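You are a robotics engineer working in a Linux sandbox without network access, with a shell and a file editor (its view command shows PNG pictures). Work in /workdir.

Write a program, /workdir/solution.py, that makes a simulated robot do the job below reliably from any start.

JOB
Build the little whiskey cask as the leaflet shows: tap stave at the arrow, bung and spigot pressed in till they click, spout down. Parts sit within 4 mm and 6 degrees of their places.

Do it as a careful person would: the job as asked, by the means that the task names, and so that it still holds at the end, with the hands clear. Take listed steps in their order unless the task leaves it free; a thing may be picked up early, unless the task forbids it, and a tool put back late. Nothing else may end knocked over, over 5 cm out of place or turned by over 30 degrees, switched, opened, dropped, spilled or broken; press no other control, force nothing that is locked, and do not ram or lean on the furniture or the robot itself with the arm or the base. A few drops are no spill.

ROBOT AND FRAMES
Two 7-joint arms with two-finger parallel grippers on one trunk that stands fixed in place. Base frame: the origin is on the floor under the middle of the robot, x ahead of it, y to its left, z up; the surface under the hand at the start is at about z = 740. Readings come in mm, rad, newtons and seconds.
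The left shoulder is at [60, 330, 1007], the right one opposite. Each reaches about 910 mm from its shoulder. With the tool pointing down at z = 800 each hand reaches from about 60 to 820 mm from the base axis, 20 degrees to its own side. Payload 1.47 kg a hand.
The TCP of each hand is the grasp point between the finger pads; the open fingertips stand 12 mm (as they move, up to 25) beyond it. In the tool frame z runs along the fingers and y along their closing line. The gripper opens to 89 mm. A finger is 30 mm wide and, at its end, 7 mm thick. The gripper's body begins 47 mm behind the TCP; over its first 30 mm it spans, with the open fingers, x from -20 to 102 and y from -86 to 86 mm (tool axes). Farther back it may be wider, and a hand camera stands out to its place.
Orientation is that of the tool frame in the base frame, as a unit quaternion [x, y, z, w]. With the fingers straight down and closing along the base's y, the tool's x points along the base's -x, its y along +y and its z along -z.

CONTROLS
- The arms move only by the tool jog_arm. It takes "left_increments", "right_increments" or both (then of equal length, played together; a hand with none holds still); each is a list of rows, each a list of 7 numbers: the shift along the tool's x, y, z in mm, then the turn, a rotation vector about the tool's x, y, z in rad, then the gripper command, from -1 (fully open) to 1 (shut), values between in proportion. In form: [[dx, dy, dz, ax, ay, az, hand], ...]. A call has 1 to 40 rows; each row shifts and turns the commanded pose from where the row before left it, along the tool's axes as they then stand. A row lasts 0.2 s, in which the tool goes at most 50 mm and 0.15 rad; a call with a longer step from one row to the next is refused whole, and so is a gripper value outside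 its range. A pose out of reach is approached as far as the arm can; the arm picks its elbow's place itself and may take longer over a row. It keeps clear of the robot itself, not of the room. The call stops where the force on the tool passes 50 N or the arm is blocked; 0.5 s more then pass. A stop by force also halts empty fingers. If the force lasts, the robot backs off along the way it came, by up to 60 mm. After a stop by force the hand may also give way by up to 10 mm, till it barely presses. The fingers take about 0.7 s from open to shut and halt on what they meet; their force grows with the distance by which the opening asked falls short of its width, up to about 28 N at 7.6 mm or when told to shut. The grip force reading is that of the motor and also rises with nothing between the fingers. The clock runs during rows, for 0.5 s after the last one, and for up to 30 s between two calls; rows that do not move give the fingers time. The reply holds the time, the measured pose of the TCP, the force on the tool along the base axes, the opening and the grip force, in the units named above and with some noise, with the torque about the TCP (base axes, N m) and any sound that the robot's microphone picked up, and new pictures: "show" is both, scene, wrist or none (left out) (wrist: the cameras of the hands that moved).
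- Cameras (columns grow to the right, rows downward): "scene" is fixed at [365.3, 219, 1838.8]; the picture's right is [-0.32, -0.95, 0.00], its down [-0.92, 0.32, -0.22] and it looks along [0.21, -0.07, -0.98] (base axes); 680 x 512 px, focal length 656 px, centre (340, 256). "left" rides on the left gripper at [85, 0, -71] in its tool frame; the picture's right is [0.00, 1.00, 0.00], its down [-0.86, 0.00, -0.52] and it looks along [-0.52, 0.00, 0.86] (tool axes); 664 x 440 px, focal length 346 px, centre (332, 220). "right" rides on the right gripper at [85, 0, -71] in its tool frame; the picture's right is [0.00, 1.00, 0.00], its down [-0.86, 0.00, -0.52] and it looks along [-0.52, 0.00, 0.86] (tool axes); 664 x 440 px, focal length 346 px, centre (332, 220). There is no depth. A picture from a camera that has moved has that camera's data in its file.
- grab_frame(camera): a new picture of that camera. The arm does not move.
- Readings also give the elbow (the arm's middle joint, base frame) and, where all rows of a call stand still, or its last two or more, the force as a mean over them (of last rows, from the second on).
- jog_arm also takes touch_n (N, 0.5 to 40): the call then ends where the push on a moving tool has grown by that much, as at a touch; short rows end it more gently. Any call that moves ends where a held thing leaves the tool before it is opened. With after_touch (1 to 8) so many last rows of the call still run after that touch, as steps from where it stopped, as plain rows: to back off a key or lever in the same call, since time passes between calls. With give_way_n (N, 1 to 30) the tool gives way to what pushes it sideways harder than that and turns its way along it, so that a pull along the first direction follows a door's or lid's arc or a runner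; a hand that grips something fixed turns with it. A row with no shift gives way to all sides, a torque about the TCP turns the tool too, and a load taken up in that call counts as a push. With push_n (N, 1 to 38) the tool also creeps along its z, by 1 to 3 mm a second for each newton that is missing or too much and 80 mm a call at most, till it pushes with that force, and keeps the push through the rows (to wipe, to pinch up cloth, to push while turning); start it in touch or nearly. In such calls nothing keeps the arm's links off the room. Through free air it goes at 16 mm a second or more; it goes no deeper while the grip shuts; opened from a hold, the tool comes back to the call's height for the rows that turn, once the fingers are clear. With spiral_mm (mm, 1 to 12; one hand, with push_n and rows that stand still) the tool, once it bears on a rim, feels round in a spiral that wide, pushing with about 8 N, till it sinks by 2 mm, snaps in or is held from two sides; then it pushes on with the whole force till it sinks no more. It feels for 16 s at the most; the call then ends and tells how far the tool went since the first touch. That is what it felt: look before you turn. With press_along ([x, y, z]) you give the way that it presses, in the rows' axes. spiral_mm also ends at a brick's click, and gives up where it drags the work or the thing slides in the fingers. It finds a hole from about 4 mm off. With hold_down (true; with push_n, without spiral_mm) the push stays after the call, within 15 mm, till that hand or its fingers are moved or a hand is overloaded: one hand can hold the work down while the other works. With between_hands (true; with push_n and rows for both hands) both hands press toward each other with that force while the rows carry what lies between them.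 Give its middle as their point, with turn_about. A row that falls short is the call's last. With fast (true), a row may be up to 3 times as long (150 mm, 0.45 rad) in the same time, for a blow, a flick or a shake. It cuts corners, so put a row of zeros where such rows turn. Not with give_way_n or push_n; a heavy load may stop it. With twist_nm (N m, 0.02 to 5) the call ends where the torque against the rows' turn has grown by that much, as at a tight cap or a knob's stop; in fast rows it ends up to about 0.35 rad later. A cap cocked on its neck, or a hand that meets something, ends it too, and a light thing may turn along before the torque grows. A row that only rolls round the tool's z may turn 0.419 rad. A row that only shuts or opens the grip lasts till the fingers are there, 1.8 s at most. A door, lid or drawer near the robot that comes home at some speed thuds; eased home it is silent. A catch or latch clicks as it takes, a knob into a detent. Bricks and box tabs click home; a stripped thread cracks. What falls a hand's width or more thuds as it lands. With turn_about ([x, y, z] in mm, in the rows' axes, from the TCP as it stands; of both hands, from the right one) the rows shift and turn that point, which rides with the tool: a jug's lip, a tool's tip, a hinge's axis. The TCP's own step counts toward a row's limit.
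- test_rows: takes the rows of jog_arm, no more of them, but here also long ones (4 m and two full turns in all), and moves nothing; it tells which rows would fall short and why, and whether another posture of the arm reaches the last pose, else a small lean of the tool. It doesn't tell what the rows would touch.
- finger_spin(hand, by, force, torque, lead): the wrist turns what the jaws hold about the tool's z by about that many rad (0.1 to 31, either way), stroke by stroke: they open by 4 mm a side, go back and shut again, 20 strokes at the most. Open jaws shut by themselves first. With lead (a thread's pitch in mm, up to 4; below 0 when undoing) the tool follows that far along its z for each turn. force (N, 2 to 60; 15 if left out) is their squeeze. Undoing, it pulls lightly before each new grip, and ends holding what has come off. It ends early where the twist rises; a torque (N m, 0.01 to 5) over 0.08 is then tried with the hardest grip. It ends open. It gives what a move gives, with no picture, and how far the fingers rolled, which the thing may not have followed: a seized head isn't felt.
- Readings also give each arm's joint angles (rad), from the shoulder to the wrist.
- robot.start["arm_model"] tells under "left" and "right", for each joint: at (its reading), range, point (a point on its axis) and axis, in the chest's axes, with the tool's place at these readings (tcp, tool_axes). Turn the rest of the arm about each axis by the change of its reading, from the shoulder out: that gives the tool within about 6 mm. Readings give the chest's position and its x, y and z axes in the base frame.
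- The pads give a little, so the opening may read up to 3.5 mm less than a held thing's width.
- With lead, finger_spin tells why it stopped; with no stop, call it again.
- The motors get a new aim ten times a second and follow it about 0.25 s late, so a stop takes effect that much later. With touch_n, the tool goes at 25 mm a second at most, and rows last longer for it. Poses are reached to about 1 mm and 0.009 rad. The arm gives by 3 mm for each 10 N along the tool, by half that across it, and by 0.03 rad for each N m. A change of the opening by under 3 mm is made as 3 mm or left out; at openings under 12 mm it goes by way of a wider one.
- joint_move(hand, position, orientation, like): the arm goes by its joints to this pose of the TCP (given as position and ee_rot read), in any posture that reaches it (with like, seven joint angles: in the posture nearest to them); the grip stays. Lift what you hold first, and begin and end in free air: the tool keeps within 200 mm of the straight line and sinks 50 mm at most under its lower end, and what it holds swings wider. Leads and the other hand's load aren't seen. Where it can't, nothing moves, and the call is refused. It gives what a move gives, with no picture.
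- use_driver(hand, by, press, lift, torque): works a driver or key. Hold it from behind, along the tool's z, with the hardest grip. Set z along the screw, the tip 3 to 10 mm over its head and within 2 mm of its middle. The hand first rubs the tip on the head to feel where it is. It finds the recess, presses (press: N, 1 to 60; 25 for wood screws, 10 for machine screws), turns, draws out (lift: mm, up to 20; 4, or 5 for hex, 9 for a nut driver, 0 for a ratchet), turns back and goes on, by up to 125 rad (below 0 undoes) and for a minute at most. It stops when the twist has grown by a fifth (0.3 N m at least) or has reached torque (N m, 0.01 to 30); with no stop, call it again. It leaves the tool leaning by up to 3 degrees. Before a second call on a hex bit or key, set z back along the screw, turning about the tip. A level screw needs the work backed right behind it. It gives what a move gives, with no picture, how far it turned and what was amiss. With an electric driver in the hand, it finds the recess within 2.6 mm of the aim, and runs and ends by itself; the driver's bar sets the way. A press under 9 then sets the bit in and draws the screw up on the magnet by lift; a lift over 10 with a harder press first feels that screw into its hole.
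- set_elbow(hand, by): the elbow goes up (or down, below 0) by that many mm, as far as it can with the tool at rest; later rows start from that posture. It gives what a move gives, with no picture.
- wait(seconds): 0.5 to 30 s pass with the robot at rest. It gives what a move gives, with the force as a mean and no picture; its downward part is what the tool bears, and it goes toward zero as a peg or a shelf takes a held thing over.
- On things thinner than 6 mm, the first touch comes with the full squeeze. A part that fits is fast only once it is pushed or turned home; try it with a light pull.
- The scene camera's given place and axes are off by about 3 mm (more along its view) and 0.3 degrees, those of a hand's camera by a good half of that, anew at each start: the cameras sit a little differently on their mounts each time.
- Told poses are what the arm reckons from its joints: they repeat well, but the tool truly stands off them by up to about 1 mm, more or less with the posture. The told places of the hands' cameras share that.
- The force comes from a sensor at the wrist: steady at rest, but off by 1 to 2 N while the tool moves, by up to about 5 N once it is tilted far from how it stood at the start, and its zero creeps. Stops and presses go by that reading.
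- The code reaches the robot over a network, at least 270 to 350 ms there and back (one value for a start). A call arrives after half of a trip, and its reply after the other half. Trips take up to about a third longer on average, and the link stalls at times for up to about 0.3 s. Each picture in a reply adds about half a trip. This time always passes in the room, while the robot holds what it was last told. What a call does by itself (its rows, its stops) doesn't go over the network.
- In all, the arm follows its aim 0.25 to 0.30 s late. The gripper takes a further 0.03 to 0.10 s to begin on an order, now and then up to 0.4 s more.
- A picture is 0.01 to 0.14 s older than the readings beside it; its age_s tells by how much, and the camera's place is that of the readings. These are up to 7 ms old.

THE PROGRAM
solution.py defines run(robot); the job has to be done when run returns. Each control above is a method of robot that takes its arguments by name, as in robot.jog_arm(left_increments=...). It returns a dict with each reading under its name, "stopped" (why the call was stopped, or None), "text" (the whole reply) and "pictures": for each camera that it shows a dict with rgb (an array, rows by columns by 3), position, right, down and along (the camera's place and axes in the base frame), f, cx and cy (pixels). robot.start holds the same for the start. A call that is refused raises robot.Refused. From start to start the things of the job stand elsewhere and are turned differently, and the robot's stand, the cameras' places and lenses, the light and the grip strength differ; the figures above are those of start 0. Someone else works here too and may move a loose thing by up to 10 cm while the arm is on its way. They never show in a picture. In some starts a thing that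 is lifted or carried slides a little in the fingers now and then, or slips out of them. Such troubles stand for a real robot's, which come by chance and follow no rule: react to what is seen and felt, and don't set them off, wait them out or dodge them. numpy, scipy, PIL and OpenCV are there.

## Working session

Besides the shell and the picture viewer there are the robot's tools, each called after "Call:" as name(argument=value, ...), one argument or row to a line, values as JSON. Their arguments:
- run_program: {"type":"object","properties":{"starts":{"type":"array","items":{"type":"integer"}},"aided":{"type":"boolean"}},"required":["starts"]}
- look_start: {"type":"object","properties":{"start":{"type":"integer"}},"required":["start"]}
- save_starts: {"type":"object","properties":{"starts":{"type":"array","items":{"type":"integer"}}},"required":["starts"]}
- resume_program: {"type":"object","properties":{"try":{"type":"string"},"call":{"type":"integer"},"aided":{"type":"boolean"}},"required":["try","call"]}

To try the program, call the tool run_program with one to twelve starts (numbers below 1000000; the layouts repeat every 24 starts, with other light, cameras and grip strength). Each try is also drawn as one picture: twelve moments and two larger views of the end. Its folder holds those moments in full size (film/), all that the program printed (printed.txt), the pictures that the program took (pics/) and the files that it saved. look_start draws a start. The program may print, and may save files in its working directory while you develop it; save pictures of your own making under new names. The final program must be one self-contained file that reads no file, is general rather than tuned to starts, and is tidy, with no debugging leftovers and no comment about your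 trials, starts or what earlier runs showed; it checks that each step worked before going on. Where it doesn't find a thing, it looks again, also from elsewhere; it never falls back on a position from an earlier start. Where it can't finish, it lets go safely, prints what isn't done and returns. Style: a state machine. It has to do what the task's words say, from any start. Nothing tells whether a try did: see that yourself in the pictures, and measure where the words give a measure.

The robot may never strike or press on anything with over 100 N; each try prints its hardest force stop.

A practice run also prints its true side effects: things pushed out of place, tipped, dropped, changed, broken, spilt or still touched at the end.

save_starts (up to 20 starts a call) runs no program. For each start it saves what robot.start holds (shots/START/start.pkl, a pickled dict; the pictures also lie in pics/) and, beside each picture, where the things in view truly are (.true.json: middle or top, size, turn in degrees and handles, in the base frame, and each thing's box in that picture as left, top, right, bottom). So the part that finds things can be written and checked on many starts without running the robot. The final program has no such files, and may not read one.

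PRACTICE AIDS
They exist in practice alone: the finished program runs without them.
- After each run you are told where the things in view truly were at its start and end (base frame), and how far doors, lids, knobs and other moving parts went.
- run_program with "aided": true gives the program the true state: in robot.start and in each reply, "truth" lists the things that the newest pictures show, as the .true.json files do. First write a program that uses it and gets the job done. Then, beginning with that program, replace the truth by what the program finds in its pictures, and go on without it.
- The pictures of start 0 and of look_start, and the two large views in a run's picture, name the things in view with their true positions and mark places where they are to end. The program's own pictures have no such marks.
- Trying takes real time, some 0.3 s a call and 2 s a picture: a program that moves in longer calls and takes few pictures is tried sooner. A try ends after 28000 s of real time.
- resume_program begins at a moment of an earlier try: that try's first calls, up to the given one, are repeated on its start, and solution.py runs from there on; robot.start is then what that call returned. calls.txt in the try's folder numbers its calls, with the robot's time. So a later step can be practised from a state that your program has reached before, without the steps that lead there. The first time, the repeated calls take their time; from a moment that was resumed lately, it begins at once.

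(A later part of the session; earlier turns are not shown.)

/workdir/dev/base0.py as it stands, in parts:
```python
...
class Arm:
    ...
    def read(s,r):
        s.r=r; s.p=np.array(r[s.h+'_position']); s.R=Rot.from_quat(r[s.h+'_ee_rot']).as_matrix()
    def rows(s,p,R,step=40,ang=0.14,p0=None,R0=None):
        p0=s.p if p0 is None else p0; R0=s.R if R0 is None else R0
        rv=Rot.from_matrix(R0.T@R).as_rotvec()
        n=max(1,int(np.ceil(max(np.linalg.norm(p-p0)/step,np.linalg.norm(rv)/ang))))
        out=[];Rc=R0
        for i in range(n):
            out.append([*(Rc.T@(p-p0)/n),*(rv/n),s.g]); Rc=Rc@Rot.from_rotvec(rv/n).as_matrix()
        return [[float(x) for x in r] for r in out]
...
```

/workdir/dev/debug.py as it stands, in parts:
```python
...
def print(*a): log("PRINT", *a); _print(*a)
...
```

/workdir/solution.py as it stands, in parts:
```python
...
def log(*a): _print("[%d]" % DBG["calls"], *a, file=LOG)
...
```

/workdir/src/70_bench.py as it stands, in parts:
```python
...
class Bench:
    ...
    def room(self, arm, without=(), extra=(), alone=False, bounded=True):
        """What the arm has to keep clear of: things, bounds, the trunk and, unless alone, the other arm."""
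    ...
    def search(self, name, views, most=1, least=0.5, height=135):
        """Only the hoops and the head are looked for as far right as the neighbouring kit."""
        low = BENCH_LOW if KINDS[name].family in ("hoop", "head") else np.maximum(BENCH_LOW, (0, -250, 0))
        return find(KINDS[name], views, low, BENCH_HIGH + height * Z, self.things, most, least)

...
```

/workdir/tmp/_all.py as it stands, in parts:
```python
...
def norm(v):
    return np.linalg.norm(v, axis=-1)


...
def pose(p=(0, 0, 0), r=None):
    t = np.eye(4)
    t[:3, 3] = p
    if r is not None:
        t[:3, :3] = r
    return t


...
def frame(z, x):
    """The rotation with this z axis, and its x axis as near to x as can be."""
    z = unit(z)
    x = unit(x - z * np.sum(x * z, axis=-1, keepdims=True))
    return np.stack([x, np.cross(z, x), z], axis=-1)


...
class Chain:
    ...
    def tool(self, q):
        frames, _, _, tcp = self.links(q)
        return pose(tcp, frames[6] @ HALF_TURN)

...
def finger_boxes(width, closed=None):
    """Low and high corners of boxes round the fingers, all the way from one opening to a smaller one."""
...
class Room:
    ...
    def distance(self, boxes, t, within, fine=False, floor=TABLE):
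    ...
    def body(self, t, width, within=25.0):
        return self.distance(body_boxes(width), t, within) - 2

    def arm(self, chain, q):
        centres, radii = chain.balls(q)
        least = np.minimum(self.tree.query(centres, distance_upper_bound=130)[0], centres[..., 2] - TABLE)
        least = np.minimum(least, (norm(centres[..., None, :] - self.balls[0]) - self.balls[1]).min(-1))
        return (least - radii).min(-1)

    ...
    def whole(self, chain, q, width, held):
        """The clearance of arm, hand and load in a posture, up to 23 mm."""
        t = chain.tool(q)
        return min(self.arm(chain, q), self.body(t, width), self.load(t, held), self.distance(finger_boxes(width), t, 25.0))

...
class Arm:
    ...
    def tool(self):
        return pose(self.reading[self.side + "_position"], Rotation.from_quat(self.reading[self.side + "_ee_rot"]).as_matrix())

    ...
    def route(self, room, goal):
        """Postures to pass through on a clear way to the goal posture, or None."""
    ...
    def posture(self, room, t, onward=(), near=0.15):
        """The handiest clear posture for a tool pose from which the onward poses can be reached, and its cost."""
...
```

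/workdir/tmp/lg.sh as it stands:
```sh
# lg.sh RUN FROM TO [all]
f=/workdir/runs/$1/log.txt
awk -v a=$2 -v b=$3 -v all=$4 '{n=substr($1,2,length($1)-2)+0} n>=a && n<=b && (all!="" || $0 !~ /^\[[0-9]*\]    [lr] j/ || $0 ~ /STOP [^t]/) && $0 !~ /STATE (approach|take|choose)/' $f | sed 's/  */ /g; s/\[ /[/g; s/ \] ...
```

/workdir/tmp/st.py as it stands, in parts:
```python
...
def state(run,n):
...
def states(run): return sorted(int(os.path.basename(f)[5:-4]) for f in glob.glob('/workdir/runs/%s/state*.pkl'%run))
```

```bash
cd /workdir; python3 - <<'E'
import re,glob,numpy as np
for f in sorted(glob.glob('runs/023_*/log.txt'))+['runs/022_start318/log.txt','runs/021_start265/log.txt','runs/021_start303/log.txt']:
    L=open(f).read().splitlines();on=None
    for l in L:
        if 'STATE' in l:
            if on and rows:
                p=np.array([r[0] for r in rows]);F=np.array([r[1] for r in rows]);k=np.argmax(np.abs(F[:,:2]).max(0)) if on=='S' else 2
                print(f[14:17],on,' '.join('%s%.1f/%.0f(%.0f)'%('*'*r[2],abs(r[0][k]-p[0,k]),abs(r[1][k]),np.linalg.norm(np.delete(r[1],k))) for r in rows[:np.argmax([r[2] for r in rows])+1 if any(r[2] for r in rows) else np.argmax(np.abs(F[:,k]))+1][1:])[-200:])
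            on='S' if 'set_spigot' in l else 'B' if 'press_bung' in l else None;rows=[];feels=0
        m=re.search(r'[lr] jog_ (\d+) +(T?) *\[ *(\S+) +(\S+) +(\S+) *\] w (\S+) F \[ *(\S+) +(\S+) +(\S+) *\]',l)
        if on and m:
            if m[2] or int(m[1])>1 and not rows[1:]: rows=[];feels+=1
            elif feels and m[1]=='1': rows.append((list(map(float,m.groups()[2:5])),np.array(list(map(float,m.groups()[6:9]))),'heard' in l))
E
```

```text
336 B 0.0/7(2) 0.1/10(3) 0.5/12(3) 1.1/14(3) 1.5/17(4) 1.9/19(5) 2.1/21(6) *6.4/19(4)
336 S 0.1/6(6) 0.4/12(8) 0.5/13(9) 0.6/17(11) 0.8/20(12) *1.9/24(16)
338 B 0.1/5(1) 0.3/8(3) 0.3/10(3) 0.4/13(4) 0.5/15(5) 0.9/16(4) *4.5/15(4)
338 S 0.1/9(4) 0.6/13(5) 0.8/16(7) 1.0/19(7) 1.6/23(8) 2.1/26(9) 3.0/28(10) *5.8/27(11)
341 B 0.0/3(1) 0.2/6(2) 0.1/8(2) 0.1/10(3) 0.1/13(3) 1.8/13(3) *3.4/14(3)
341 S 105.2/2(2)
341 S 0.2/5(1) 0.3/8(1) 0.4/10(2) 0.4/12(3) 0.6/16(5) 0.8/17(4) 1.2/20(5) 1.3/23(7) *2.4/24(8)
343 B 0.0/7(1) 0.1/9(2) 0.4/12(2) 0.7/13(3) 1.3/16(4) 2.3/17(3) *4.4/16(2)
343 S 0.5/12(4) 0.8/14(4) 1.4/18(5) *2.8/20(6)
346 B 0.0/7(2) 0.1/9(2) 0.1/12(3) 0.2/14(4) 1.4/15(4) *2.7/15(4)
346 S 0.2/8(3) 0.4/10(4) 0.7/15(7) 1.1/20(9) 1.0/22(11) *2.3/25(12)
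347 B 0.5/5(1) 1.1/7(2) 1.6/9(2) 2.0/10(2) 2.6/13(3) 3.1/15(4) 3.5/16(4) *6.5/15(4)
347 S 1.4/3(2) 1.5/6(2) 1.7/10(3) 2.0/15(6) 2.3/19(7) 2.5/21(8) 2.8/25(10) *4.4/27(12)
349 B 0.2/4(1) 0.4/7(2) 0.5/8(2) 0.6/10(1) 0.6/13(2) 0.9/15(3) 1.4/17(4) 1.6/18(4) 1.8/21(5) 2.1/23(6) 2.3/24(5) 2.6/26(6) *6.1/0(1)
349 S 0.3/7(2) 0.5/9(3) 0.7/13(5) 1.0/19(8) 1.1/20(8) 1.4/26(12) 1.7/29(12) 2.9/30(12) 4.8/29(10) 5.2/32(13) 5.4/34(13) 5.7/39(15) 5.9/41(16) 6.2/46(18)
349 S 0.7/4(1) 1.0/7(1) 1.4/12(3) 1.5/14(4) 1.7/19(7) 1.9/21(9) 2.0/25(11) 2.2/28(12) 2.4/33(15) 2.7/37(17) 2.8/40(18) 3.0/44(20)
349 S 0.4/7(1) 0.7/10(2) 1.0/15(6) 1.2/18(7) 1.5/22(9) 1.8/24(10) 2.0/29(12) 3.3/29(12) 5.1/29(12) 6.0/31(13) 6.3/35(14) 6.5/38(15) 6.8/41(16) 6.9/44(17)
349 S 0.4/7(1) 0.7/10(3) 0.9/14(5) 1.0/16(6) 1.4/20(9) 1.6/24(10) 1.7/28(12) 2.4/29(13) 4.3/30(12) 5.9/29(11) 6.5/32(11) 6.8/35(13) 7.1/38(14) 7.4/42(16)
349 S 0.4/7(0) 1.0/10(2) 1.2/14(4) 1.3/17(7) 1.5/23(9) 1.7/25(11) 2.2/28(12) 3.3/28(11) 3.8/30(11) 5.5/29(10) 6.9/32(11) 7.1/35(12) 7.4/38(15) 7.5/42(18) 7.8/46(18)
349 S 0.2/9(3) 0.4/13(5) 0.7/17(7) 0.9/21(8) 1.0/24(11) 1.2/27(11) 2.1/29(12) *6.2/25(10)
352 B 0.0/5(3) 0.1/8(3) 0.4/10(3) 0.5/14(3) 0.4/16(3) 0.5/19(3) 0.8/21(3) *4.4/18(3)
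352 S 0.4/3(4) 0.6/7(6) 0.8/12(8) 1.2/15(9) 1.4/20(11) 1.5/22(13) 2.1/25(13) 3.1/26(12) 4.8/26(11) 6.4/26(11) 7.5/28(11) 7.8/32(14) 8.0/36(15) 8.4/40(17)
352 S 2.0/2(1) 4.4/2(1) 5.9/2(1) 8.4/2(2) 10.6/2(2) 12.1/1(2) 12.7/4(4) 13.3/7(5) 13.4/9(6) 13.7/15(9) 13.7/18(10) 13.9/22(12) 14.0/25(14) 14.2/30(16) 14.5/32(17) 14.7/37(18) 14.9/40(20)
352 S 0.5/3(1) 0.7/6(3) 0.9/10(4) 1.1/14(7) 1.4/18(9) 1.6/21(11) 1.9/25(12) 3.4/26(12) 4.6/26(11) 5.8/26(10) 6.3/32(13) 6.8/35(14) 7.0/38(15) 7.5/40(17)
318 S 0.3/6(7) 0.5/10(6) 0.7/12(7) 0.9/17(7) 1.2/22(7) 1.4/24(7) *2.5/26(7)
265 S 0.3/8(2) 0.4/10(3) 0.5/14(5) 0.8/18(7) 1.2/22(8) *2.3/24(10)
303 S 0.3/8(4) 0.7/12(6) 1.1/16(8) 1.3/18(8) 1.8/22(9) *3.6/24(11)
```

```bash
cd /workdir/tmp; W=110 bash lg.sh 023_start336 1133 1141 all | head -14; cat > w2.py <<'E'
from st import *
run='023_start336';n=states(run)[-1];j,s=state(run,n);a=j.left;room=j.room(a)
print(s,a.tool[:3].round(2),a.q.round(2),a.width,j.right.tool[:3,3],j.right.q.round(2))
print('arm',room.arm(a.chain,a.q),'body',room.body(a.tool,a.width),'fing',room.distance(finger_boxes(a.width),a.tool,25.),'alone',j.room(a,alone=True).whole(a.chain,a.q,a.width,None))
q,_=a.posture(room,pose((420,430,1030),frame(.3*X-Z,X)),near=0);print(q,a.route(room,q))
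r=j.right;room=j.room(r);q,_=r.posture(room,pose((420,-430,1030),frame(.3*X-Z,X)),near=0);print(q,r.route(room,q) is not None)
E
python3 w2.py
```

```text
[1133] l jog_ 1 [431.7 126. 830.2] w 16.1 F [-12.7 2.3 8.2] t 2040.3
[1134] l jog_ 1 [431.8 126.1 830.5] w 16.1 F [-17.4 2.7 10.2] t 2041.4
[1135] l jog_ 1 [432. 126. 830.5] w 16.1 F [-20.2 3.5 11.5] t 2042.5
[1136] l jog_ 1 [433.1 126. 831.1] w 16.1 F [-24. 4.7 15.4] t 2043.6 heard=snap
[1137] l jog_ 1 [432.6 125.9 830.8] w 16.1 F [-4.6 1.9 6.8] t 2044.7
[1138] l jog_ 1 [432.5 125.8 830.7] w 16.1 F [0.5 1.3 4.9] t 2045.9
[1139] l jog_ 1 [432.6 126.3 830.4] w 25.3 F [0.9 0.5 1.1] t 2047.6
[1140] l jog_ 5 [411.3 127.7 874.4] w 25.3 F [1. 0.4 1.1] t 2049.5
[1141] r jog_ 3 [527.2 122.3 952.2] w 0.0 F [-0.4 1.1 0.1] t 2051.1
[1141] STATE inspect built 14 real 2358
[1141] PRINT inspect: no clear way for the left arm
[1141] STATE recover built 14 real 2358
[1141] STATE survey built 14 real 2358
[1141] PRINT survey: no clear way for the left arm
done [[  0.92  -0.03   0.4  412.4 ]
 [ -0.02  -1.    -0.02 127.9 ]
 [  0.4    0.02  -0.92 874.2 ]] [ 0.96 -0.26 -0.44  2.69 -0.76  0.42  1.16] 25.3 [527.2 122.3 952.2] [ 0.92  0.52 -0.12  1.42 -0.14  1.06  0.87]
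arm 11.11542105999186 body 4.4653851554036095 fing 25.0 alone 23.0
[-0.18 -0.58 -0.11  2.47  0.02  0.97 -0.3 ] None
[-0.18 -0.58 -0.11  2.47  0.02  0.97 -0.3 ] True
```

```bash
cd /workdir; ls; wc -l src/*.py; cat dev/conf.txt; cat tmp/ed.py
```

```text
dev
pics
runs
shots
solution.py
src
src_v1
start0
tmp
   105 src/00_head.py
   111 src/10_shapes.py
   253 src/20_view.py
   353 src/30_find.py
   230 src/40_arm.py
   290 src/50_move.py
   372 src/60_grasp.py
   299 src/70_bench.py
   196 src/75_plan.py
   427 src/80_job.py
  2636 total
dict()
def sub(f, a, b, n=1):
    f = f if '/' in f else '/workdir/src/' + f + ('' if f.endswith('.py') else '.py')
    s = open(f).read()
    assert s.count(a) >= 1 and (n == 0 or s.count(a) == n), (f, s.count(a), a[:70])
    open(f, 'w').write(s.replace(a, b))
def between(f, a, z, b):
    """replace from the start of a up to (not including) z"""
    f = f if '/' in f else '/workdir/src/' + f + ('' if f.endswith('.py') else '.py')
    s = open(f).read()
    assert s.count(a) == 1, (f, s.count(a), a[:70])
    i = s.index(a); j = s.index(z, i + len(a)) if z else len(s)
    open(f, 'w').write(s[:i] + b + s[j:])
```

```bash
cd /workdir; cat src/80_job.py
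```

```text
# ---------------------------------------------------------------- the job

SURVEY_SHIFTS = [(0, 0), (-45, 40), (35, -45), (-40, -45), (30, 50)]


class Job(Planner):
    """The state machine: each state is a method that gives the name of the next."""

    def __init__(self, robot):
        super().__init__(robot)
        self.hand, self.thing, self.plan, self.action = self.left, None, None, None
        self.surveys, self.calibrated = 0, False
        self.moves = self.troubles = 0  # since the last part went in
        self.bung_home = False

    def step(self, state):
        try:
            return getattr(self, state)()
        except Trouble as trouble:
            print(f"{state}: {trouble}")
            self.troubles += 1
            return "recover" if self.troubles < 12 else "give_up"

    def onward(self):
        if BUNG_STEP in self.built and not self.bung_home:
            return "press_bung"
        return "inspect" if self.due is None else "choose"

    def build_in(self, step, thing):
        self.built[step] = thing
        self.moves = self.troubles = 0
        return self.onward()

    # ------------------------------------------------------------ finding and taking

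    def survey(self):
        """Looks over the whole bench, each time from other places."""
        shift = SURVEY_SHIFTS[self.surveys % len(SURVEY_SHIFTS)]
        self.surveys += 1
        views = {arm: self.sweep(arm, shift) for arm in (self.right, self.left)}
        both = views[self.left] + views[self.right]
        self.forget_moved(both)
        self.find_fixed(both)
        if "stand" not in self.fixed or "leaflet" not in self.fixed:
            raise Trouble("the stand or the leaflet isn't in sight")
        missing = self.find_loose(both)
        self.set_bounds()
        if self.calibrated and STEPS[self.due or 0] in missing and not self.all_of(STEPS[self.due or 0]):
            self.search_cask(missing, both)
        if not self.calibrated:
            self.move_stand(self.set_up_camera(self.left, views[self.left]))
            self.set_up_camera(self.right, views[self.right])
            self.calibrated = True
            for thing in self.things:
                if thing is not self.fixed["stand"]:
                    self.refit(thing, views[self.left if thing.middle[1] > 0 else self.right], 0.2)
            self.find_loose(both)
            self.set_bounds()
        for thing, step in itertools.product(list(self.loose), range(len(STEPS))):
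            limits = (2 if step == SPIGOT_STEP else 4, 0.1)
            if STEPS[step] == thing.kind.name and step not in self.built and (self.misplaced(step, thing) < limits).all():
                self.loose.remove(thing)
                self.built[step] = thing
        return self.onward()

    def choose(self):
        self.moves += 1
        if self.moves > 20:
            return "give_up"
        move = self.next_move()
        if move is None:
            raise Trouble(f"no {STEPS[self.due]} can be taken")
        self.hand, self.thing, self.plan, self.action = move
        return "approach"

    def approach(self):
        """Looks at the thing from the side and from over it, and plans anew on what shows."""
        arm, thing = self.hand, self.thing
        if arm.crowded([self.action.posture]):
            self.park(arm.other)
        views = [v for v in [self.side_view(arm, thing, [(self.action.above @ CAMERA)[:3, 3]])] if v]
        for look in range(3):
            self.go(arm, self.action.posture, [self.action.poses[k] for k in (0, -2, -1)])
            views.append(arm.snap())
            if not self.refit(thing, views):
                self.loose.remove(thing)
                raise Trouble(f"the {thing.kind.name} isn't where it was")
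            for other in [*self.loose, *self.fixed.values()] * (look == 0):
                if other not in (thing, self.fixed["stand"]) and norm(other.middle - thing.middle) < 190 and not self.recheck(other, views):
                    raise Trouble(f"the {other.kind.name} isn't where it was")
            self.action = self.plan()
            if self.action is None:
                return "choose"
            if np.dot(apart(arm.tool, self.action.above), (1, 100)) < 25:
                break
        else:
            self.go(arm, self.action.posture, [self.action.poses[k] for k in (0, -2, -1)])
        return "take" if isinstance(self.action, Grasp) else "slide"

    def take(self):
        arm, thing, grasp = self.hand, self.thing, self.action
        tool = grasp.poses[0]
        arm.failures.append(tool)
        arm.opening = grasp.opening
        arm.move(grasp.above, stride=10)
        arm.grip(grasp.opening)
        arm.move(backed(tool, 36), stride=20, exact=True)
        unladen = arm.force[2]
        if arm.feel(tool, stride=5) > 2.5:
            raise Trouble(f"the fingers met something on the way to the {thing.kind.name}")
        arm.grip(0)
        if not -4.5 < arm.width - grasp.width < 2.5:
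            arm.grip(grasp.opening)
            raise Trouble(f"the {thing.kind.name} isn't between the fingers as it should be")
        self.loose.remove(thing)
        arm.held, arm.held_width = Thing(thing.kind, inv(squared(thing.kind, grasp.pose))), grasp.width
        if not self.lift(thing, unladen, *grasp.poses):
            arm.held = None
            arm.grip(grasp.opening)
            arm.trail = [backed(arm.tool, 75)]
            raise Trouble(f"the {thing.kind.name} doesn't come free")
        arm.failures.pop()
        return "set_" + thing.kind.family if grasp.final else "set_down"

    def lift(self, thing, unladen, tool, free, lifted):
        """Lifts the load, and gives whether it came alone; a stave that leans in a socket is stood up first, or it jams there."""
        arm, heavy = self.hand, 2.5 if thing.kind.family == "stave" else 4.0
        foot = pose(apply(thing.pose, -55 * Z))
        socketed = thing.kind.family == "stave" and thing.tilt < 0.2 and foot[2, 3] > TABLE + 10.5
        for share in (0.7, 1.2, 0.3) if socketed else (0,):
            motion = foot @ nudged(SAME, np.r_[0, 0, 0, share * np.cross(thing.pose[:3, 2], Z)]) @ inv(foot)
            arm.trail = [lifted, motion @ free]
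            for poses in (line(arm.aim, motion @ tool, 3) + line(motion @ tool, motion @ free, 6), line(motion @ free, lifted, 25)):
                if arm.jog(poses) or unladen - arm.force[2] > heavy:
                    arm.jog(line(arm.aim, motion @ tool, 6))
                    break
            else:
                return True
        return False

    def slide(self):
        """Pushes the thing along with the fingertips, or presses them on it and draws it along."""
        arm, thing, slide = self.hand, self.thing, self.action
        start, *path, away = slide.poses
        arm.opening = slide.opening
        arm.move(slide.above, stride=10)
        arm.grip(slide.opening)
        arm.failures.append(start)
        if slide.pushed:
            arm.move(line(slide.above, start, 1)[-22], stride=15, exact=True)
            if arm.feel(start, touch=4) > 1.5:
                raise Trouble(f"the fingertips met something behind the {thing.kind.name}")
            way = unit(slide.shift)
            thing.pose = shifted(thing.pose, way * max(0, norm(slide.shift) - arm.feel(path[0], touch=6, stride=4)))
            clear = shifted(arm.tool, -RUN_UP * way)
        else:
            arm.move(shifted(start, 9 * Z), stride=15, exact=True)
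            if not 0.5 < arm.feel(shifted(start, -7 * Z), touch=3, stride=1.5) < 13:
                raise Trouble(f"the fingertips don't meet the {thing.kind.name} as they should")
            first = arm.aim
            arm.press(-Z, 5, [t @ inv(start) @ first for t in path])
            thing.pose, clear = slide.goal, shifted(arm.tool, 12 * Z)
        arm.trail = [shifted(away, (arm.tool - path[-1])[:3, 3]), clear]
        arm.retreat()
        views = [arm.snap()]
        views += [v for v in [self.side_view(arm, thing, [views[0].eye])] if v]
        if not self.refit(thing, views):
            self.loose.remove(thing)
            raise Trouble(f"the {thing.kind.name} didn't slide as it should")
        return "choose"

    # ------------------------------------------------------------ setting parts in

    def both_views(self):
        return [self.hand.other.snap(), self.hand.snap()]

    def carry(self, ways):
        """Brings the load to the start of the best of the ways, under the other hand's eye; gives that way's poses."""
        arm, tool = self.hand, inv(self.hand.held.pose)
        if arm.other.post is not None:
            self.watch(arm.other)
        stand = self.stand
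        _, q, poses = self.best_way(arm, self.room(arm, alone=True), tool, arm.held_width, ways(tool))
        if q is None:
            raise Trouble(f"there is no way on with the {arm.held.kind.name} as it is held")
        self.go(arm, q, [t @ tool for t in poses[1:]])
        if arm.other.post is None:
            self.watch(arm.other)
        if self.stand is not stand:
            raise Trouble("the stand has moved")
        return poses

    def sighted(self, shape, t, views, shown, slack=(2, 2, 1, 1e-3, 1e-3, 0.01)):
        """The motion that takes a shape from its pose to where the views show it, if they do."""
        seen, share, total = fit(shape, t, views, slack, screens=self.screens(*shown))
        return seen @ inv(t) if share > 0.3 and total > 15 else SAME

    def hold_at(self, t, stride=20.0):
        self.hand.move(t @ inv(self.hand.held.pose), stride, exact=True)

    def feel_to(self, t, touch=5.0, stride=3.0):
        return self.hand.feel(t @ inv(self.hand.held.pose), touch, stride)

    def work_in(self, t, enough, width=3):
        """Feels the load toward a pose; where it catches more than enough short of that, feels round for the way in."""
        arm, way = self.hand, unit((t - self.hand.load.pose)[:3, 3])
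        if self.feel_to(t, touch=5, stride=2) > enough:
            arm.press(way, 9, spiral_mm=width)
        if (t - arm.load.pose)[:3, 3] @ way > enough:
            raise Trouble(f"the {arm.held.kind.name} doesn't go in")

    def poke(self, arm, q, tool, way):
        """Sets the shut fingertips of an empty hand against the cask."""
        if arm.other.held:
            arm.travel(self.room(arm), q)
        else:
            self.go(arm, q, [tool])
        arm.move(shifted(tool, -9 * way), stride=10, exact=True)
        if not 0.5 < arm.feel(shifted(tool, 9 * way), touch=3, stride=1.5) < 17:
            raise Trouble(f"the {arm.side} fingertips don't meet the cask as they should")

    def let_go(self, play, back=50):
        """Opens the fingers by play and draws the hand back; gives the thing as it was left."""
        arm, thing = self.hand, self.hand.load
        arm.held = None
        arm.grip(arm.held_width + play)
        arm.trail = [backed(arm.aim, back)]
        arm.retreat()
        return thing

    def set_down(self):
        """Sets the load on the bench, to be taken anew."""
        arm = self.hand
        goal = self.carry(lambda tool: self.ways_down(arm, arm.load))[-1]
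        for height in (8, 3):
            self.check_load(arm, self.both_views())
            self.hold_at(shifted(goal, height * Z))
        self.feel_to(shifted(goal, -0.8 * Z), touch=3, stride=1)
        thing = self.let_go(20 if arm.held.kind.size > 100 else 10)
        thing.laid = thing.tilt > 1
        self.loose.append(thing)
        if not self.refit(thing, self.both_views()):
            self.loose.remove(thing)
            raise Trouble(f"the {thing.kind.name} didn't stay as it was set down")
        return "choose"

    def set_stave(self):
        """Down beside its neighbours, in toward the middle just over the rim, and down into the groove."""
        arm, step = self.hand, self.due
        start, low, slot = self.carry(functools.partial(self.ways_in, step))
        self.check_load(arm, self.both_views())
        self.hold_at(start)
        if self.feel_to(low, stride=5) > 3:
            raise Trouble("the stave met something on its way down")
        views = self.both_views()
        self.check_load(arm, views)
        slot = self.sighted(STAND, self.stand, views[1:], [self.fixed["stand"]]) @ slot
        self.hold_at(slot @ pose((0, 5, 21)), stride=3)
        self.feel_to(slot @ pose((0, 0.5, 20.5)), touch=6, stride=1.5)
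        self.work_in(slot @ pose(-1.2 * Z), 4, width=2)
        return self.confirm(step, self.let_go(10), (5, 0.09))

    def confirm(self, step, thing, limits=(3.5, 0.09)):
        """Checks by eye that the part sits in its place."""
        self.built[step] = thing
        if not self.refit(thing, self.both_views(), 0.3) or (self.misplaced(step, thing) > limits).any():
            del self.built[step]
            raise Trouble(f"the {thing.kind.name} isn't in its place")
        if step < BUNG_STEP or self.bung_home:
            thing.pose = self.place(step)
        return self.build_in(step, thing)

    def centre_over(self, end, height, shape, t, shown):
        """Brings the load to a height over its end pose, going by how both cameras see it and its target."""
        for _ in range(2):
            views = self.both_views()
            self.check_load(self.hand, views)
            goal = self.sighted(shape, t, views, shown) @ end
            self.hold_at(shifted(goal, height * Z), stride=10)
        return goal

    def set_hoop(self):
        """Level and centred over the staves; from there it slides down to its ledge."""
        step, staves = self.due, [self.built[k] for k in range(8)]
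        end = self.carry(functools.partial(self.ways_in, step))[-1]
        end = self.centre_over(end, 7, CASK, self.stand, staves)
        if self.feel_to(end, touch=3, stride=1.5) > 3:
            raise Trouble("the hoop doesn't go over the staves")
        hoop = self.let_go(16)
        hoop.pose = self.place(step)
        return self.confirm(step, hoop)

    def set_head(self):
        staves = [self.built[k] for k in range(8)]
        end = self.carry(functools.partial(self.ways_in, HEAD_STEP))[-1]
        end = self.centre_over(end, 14, CASK, self.stand, staves)
        self.work_in(shifted(end, -1.5 * Z), 4.5)
        return self.confirm(HEAD_STEP, self.let_go(16))

    def set_bung(self):
        """Stands the bung in the head's hole; it is pressed home afterwards."""
        head = self.built[HEAD_STEP]
        end = self.carry(functools.partial(self.ways_in, BUNG_STEP))[-1]
        rise = (end - self.place(BUNG_STEP))[2, 3]
        end = pose(apply(head.pose, (HEAD_TOP + rise) * Z), end[:3, :3])
        end = self.centre_over(end, 19 - rise, HEAD, head.pose, [head])
        self.hand.clicked = False
        self.work_in(end, 9.5 - rise)
        self.bung_home = self.hand.clicked
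        return self.confirm(BUNG_STEP, self.let_go(12), (10, 0.2))

    def set_spigot(self):
        """Pushes the spigot into the tap stave's boss, while the other hand holds the cask down."""
        arm = self.hand
        end = self.carry(functools.partial(self.ways_in, SPIGOT_STEP))[-1]
        for _ in range(2):
            views = self.both_views()
            self.check_load(arm, views)
            goal = self.sighted(TAP_STAVE, self.place(0), views, [self.built[0]]) @ end
            self.hold_at(goal @ pose(-22 * X), stride=10)
        arm.clicked = False
        for aside in [np.zeros(3), *ring(1.4, 0, 6), *ring(2.6, 0, 9)]:
            aim = goal @ pose((0, aside[1], aside[0]))
            self.hold_at(aim @ pose(-21 * X), stride=5)
            if self.feel_to(aim, touch=4, stride=2) < 11:
                break
        else:
            raise Trouble("the spigot doesn't find its hole")
        arm.other.grip(0)
        hold = self.plan_hold(arm.other)
        if hold is None:  # the arms would cross: the spigot waits in its hole while they swap tasks
            self.loose.append(self.let_go(10))
            self.spigot_hand = arm.other
            return "choose"
        self.poke(arm.other, *hold)
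        for force in (12, 22, 32) if hold[2] @ Z < -0.5 else ():
            arm.other.press(-Z, force, hold_down=True)
        if not arm.shove(goal[:3, 0], 22):
            raise Trouble("the spigot doesn't click")
        self.built[SPIGOT_STEP] = Thing(arm.held.kind, self.place(SPIGOT_STEP))
        self.let_go(10)
        arm.other.retreat()
        return self.onward()

    def press_bung(self):
        """Pushes the bung down with the fingertips till it clicks."""
        arm, bung = self.hand, self.built[BUNG_STEP]
        if self.troubles and (not self.refit(bung, self.close_views(arm, bung), 0.3) or self.misplaced(BUNG_STEP, bung)[0] > 16):
            del self.built[BUNG_STEP]
            raise Trouble("the bung is no longer in its hole")
        arm.clicked = False
        arm.grip(0)
        push = self.plan_poke(arm, [(0, apply(bung.pose, 15 * Z), -Z)])
        if push is None:
            self.hand = arm.other
            raise Trouble(f"the {arm.side} hand can't get at the bung")
        self.poke(arm, *push)
        clicked = arm.shove(-Z, 16)
        bung.pose = shifted(bung.pose, Z * (arm.tool - push[1])[2, 3])
        arm.retreat()
        if not clicked and (self.troubles < 2 or self.misplaced(BUNG_STEP, bung)[0] > 3):
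            raise Trouble("the bung doesn't click")
        self.bung_home = True
        return self.build_in(BUNG_STEP, Thing(bung.kind, self.place(BUNG_STEP)))

    def close_views(self, arm, thing):
        views = []
        for _ in range(2):
            views += [v for v in [self.side_view(arm, thing, [v.eye for v in views])] if v]
        return views

    def inspect(self):
        """Looks the finished cask over from both sides, and takes the hands away."""
        views = []
        for arm in (self.right, self.left):
            self.park(arm.other)
            self.watch(arm)
            views.append(arm.snap())
        self.park(self.left)
        doubtful = [part.kind.name for part in self.built.values() if not self.recheck(part, views)]
        print("The cask is built." if not doubtful else "The cask is built, but these don't show clearly: " + ", ".join(doubtful))
        return "done"

    # ------------------------------------------------------------ when something goes wrong

    def recover(self):
        """Back into free air; then once more with what is held, or on with a new look at the bench."""
        for arm in (self.left, self.right):
            arm.held = arm.held if arm.holds else None
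            arm.retreat()
        if not self.hand.held:
            return "survey"
        if self.troubles < 3 and self.action.final:
            return "set_" + self.hand.held.kind.family
        return "set_down" if self.troubles % 2 else "unload"

    def unload(self):
        """Lowers the load on a free spot till it touches, however it is held, and lets go."""
        arm = self.hand
        room = self.room(arm, alone=True)
        for place, _, _ in sorted(self.free_spots(arm, arm.load), key=lambda spot: -min(spot[2], 90)):
            for spin in SPINS:
                tool = pose(np.r_[place, TABLE + arm.held.kind.size + 45], spin[:3, :3] @ frame(-Z, X))
                low = shifted(tool, -(arm.held.kind.size + 18) * Z)
                q, _ = arm.posture(room, tool, [low])
                if q is not None and room.body(low, WIDE) > 8:
                    self.go(arm, q, [low])
                    arm.feel(low, touch=3, stride=5)
                    self.let_go(20)
                    return "survey"
        raise Trouble(f"there is no place to put the {arm.held.kind.name}")

    def give_up(self):
        for way_out_of_it in (self.recover, lambda: self.hand.held and self.unload(), lambda: self.park(self.hand)):
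            try:
                way_out_of_it()
            except Trouble as trouble:
                print(trouble)
        left = [name for step, name in enumerate(STEPS) if step not in self.built or step == BUNG_STEP and not self.bung_home]
        print("Not done:", ", ".join(left) or "the last check")
        return "done"


def run(robot):
    job, state = Job(robot), "survey"
    while state != "done":
        state = job.step(state)
```

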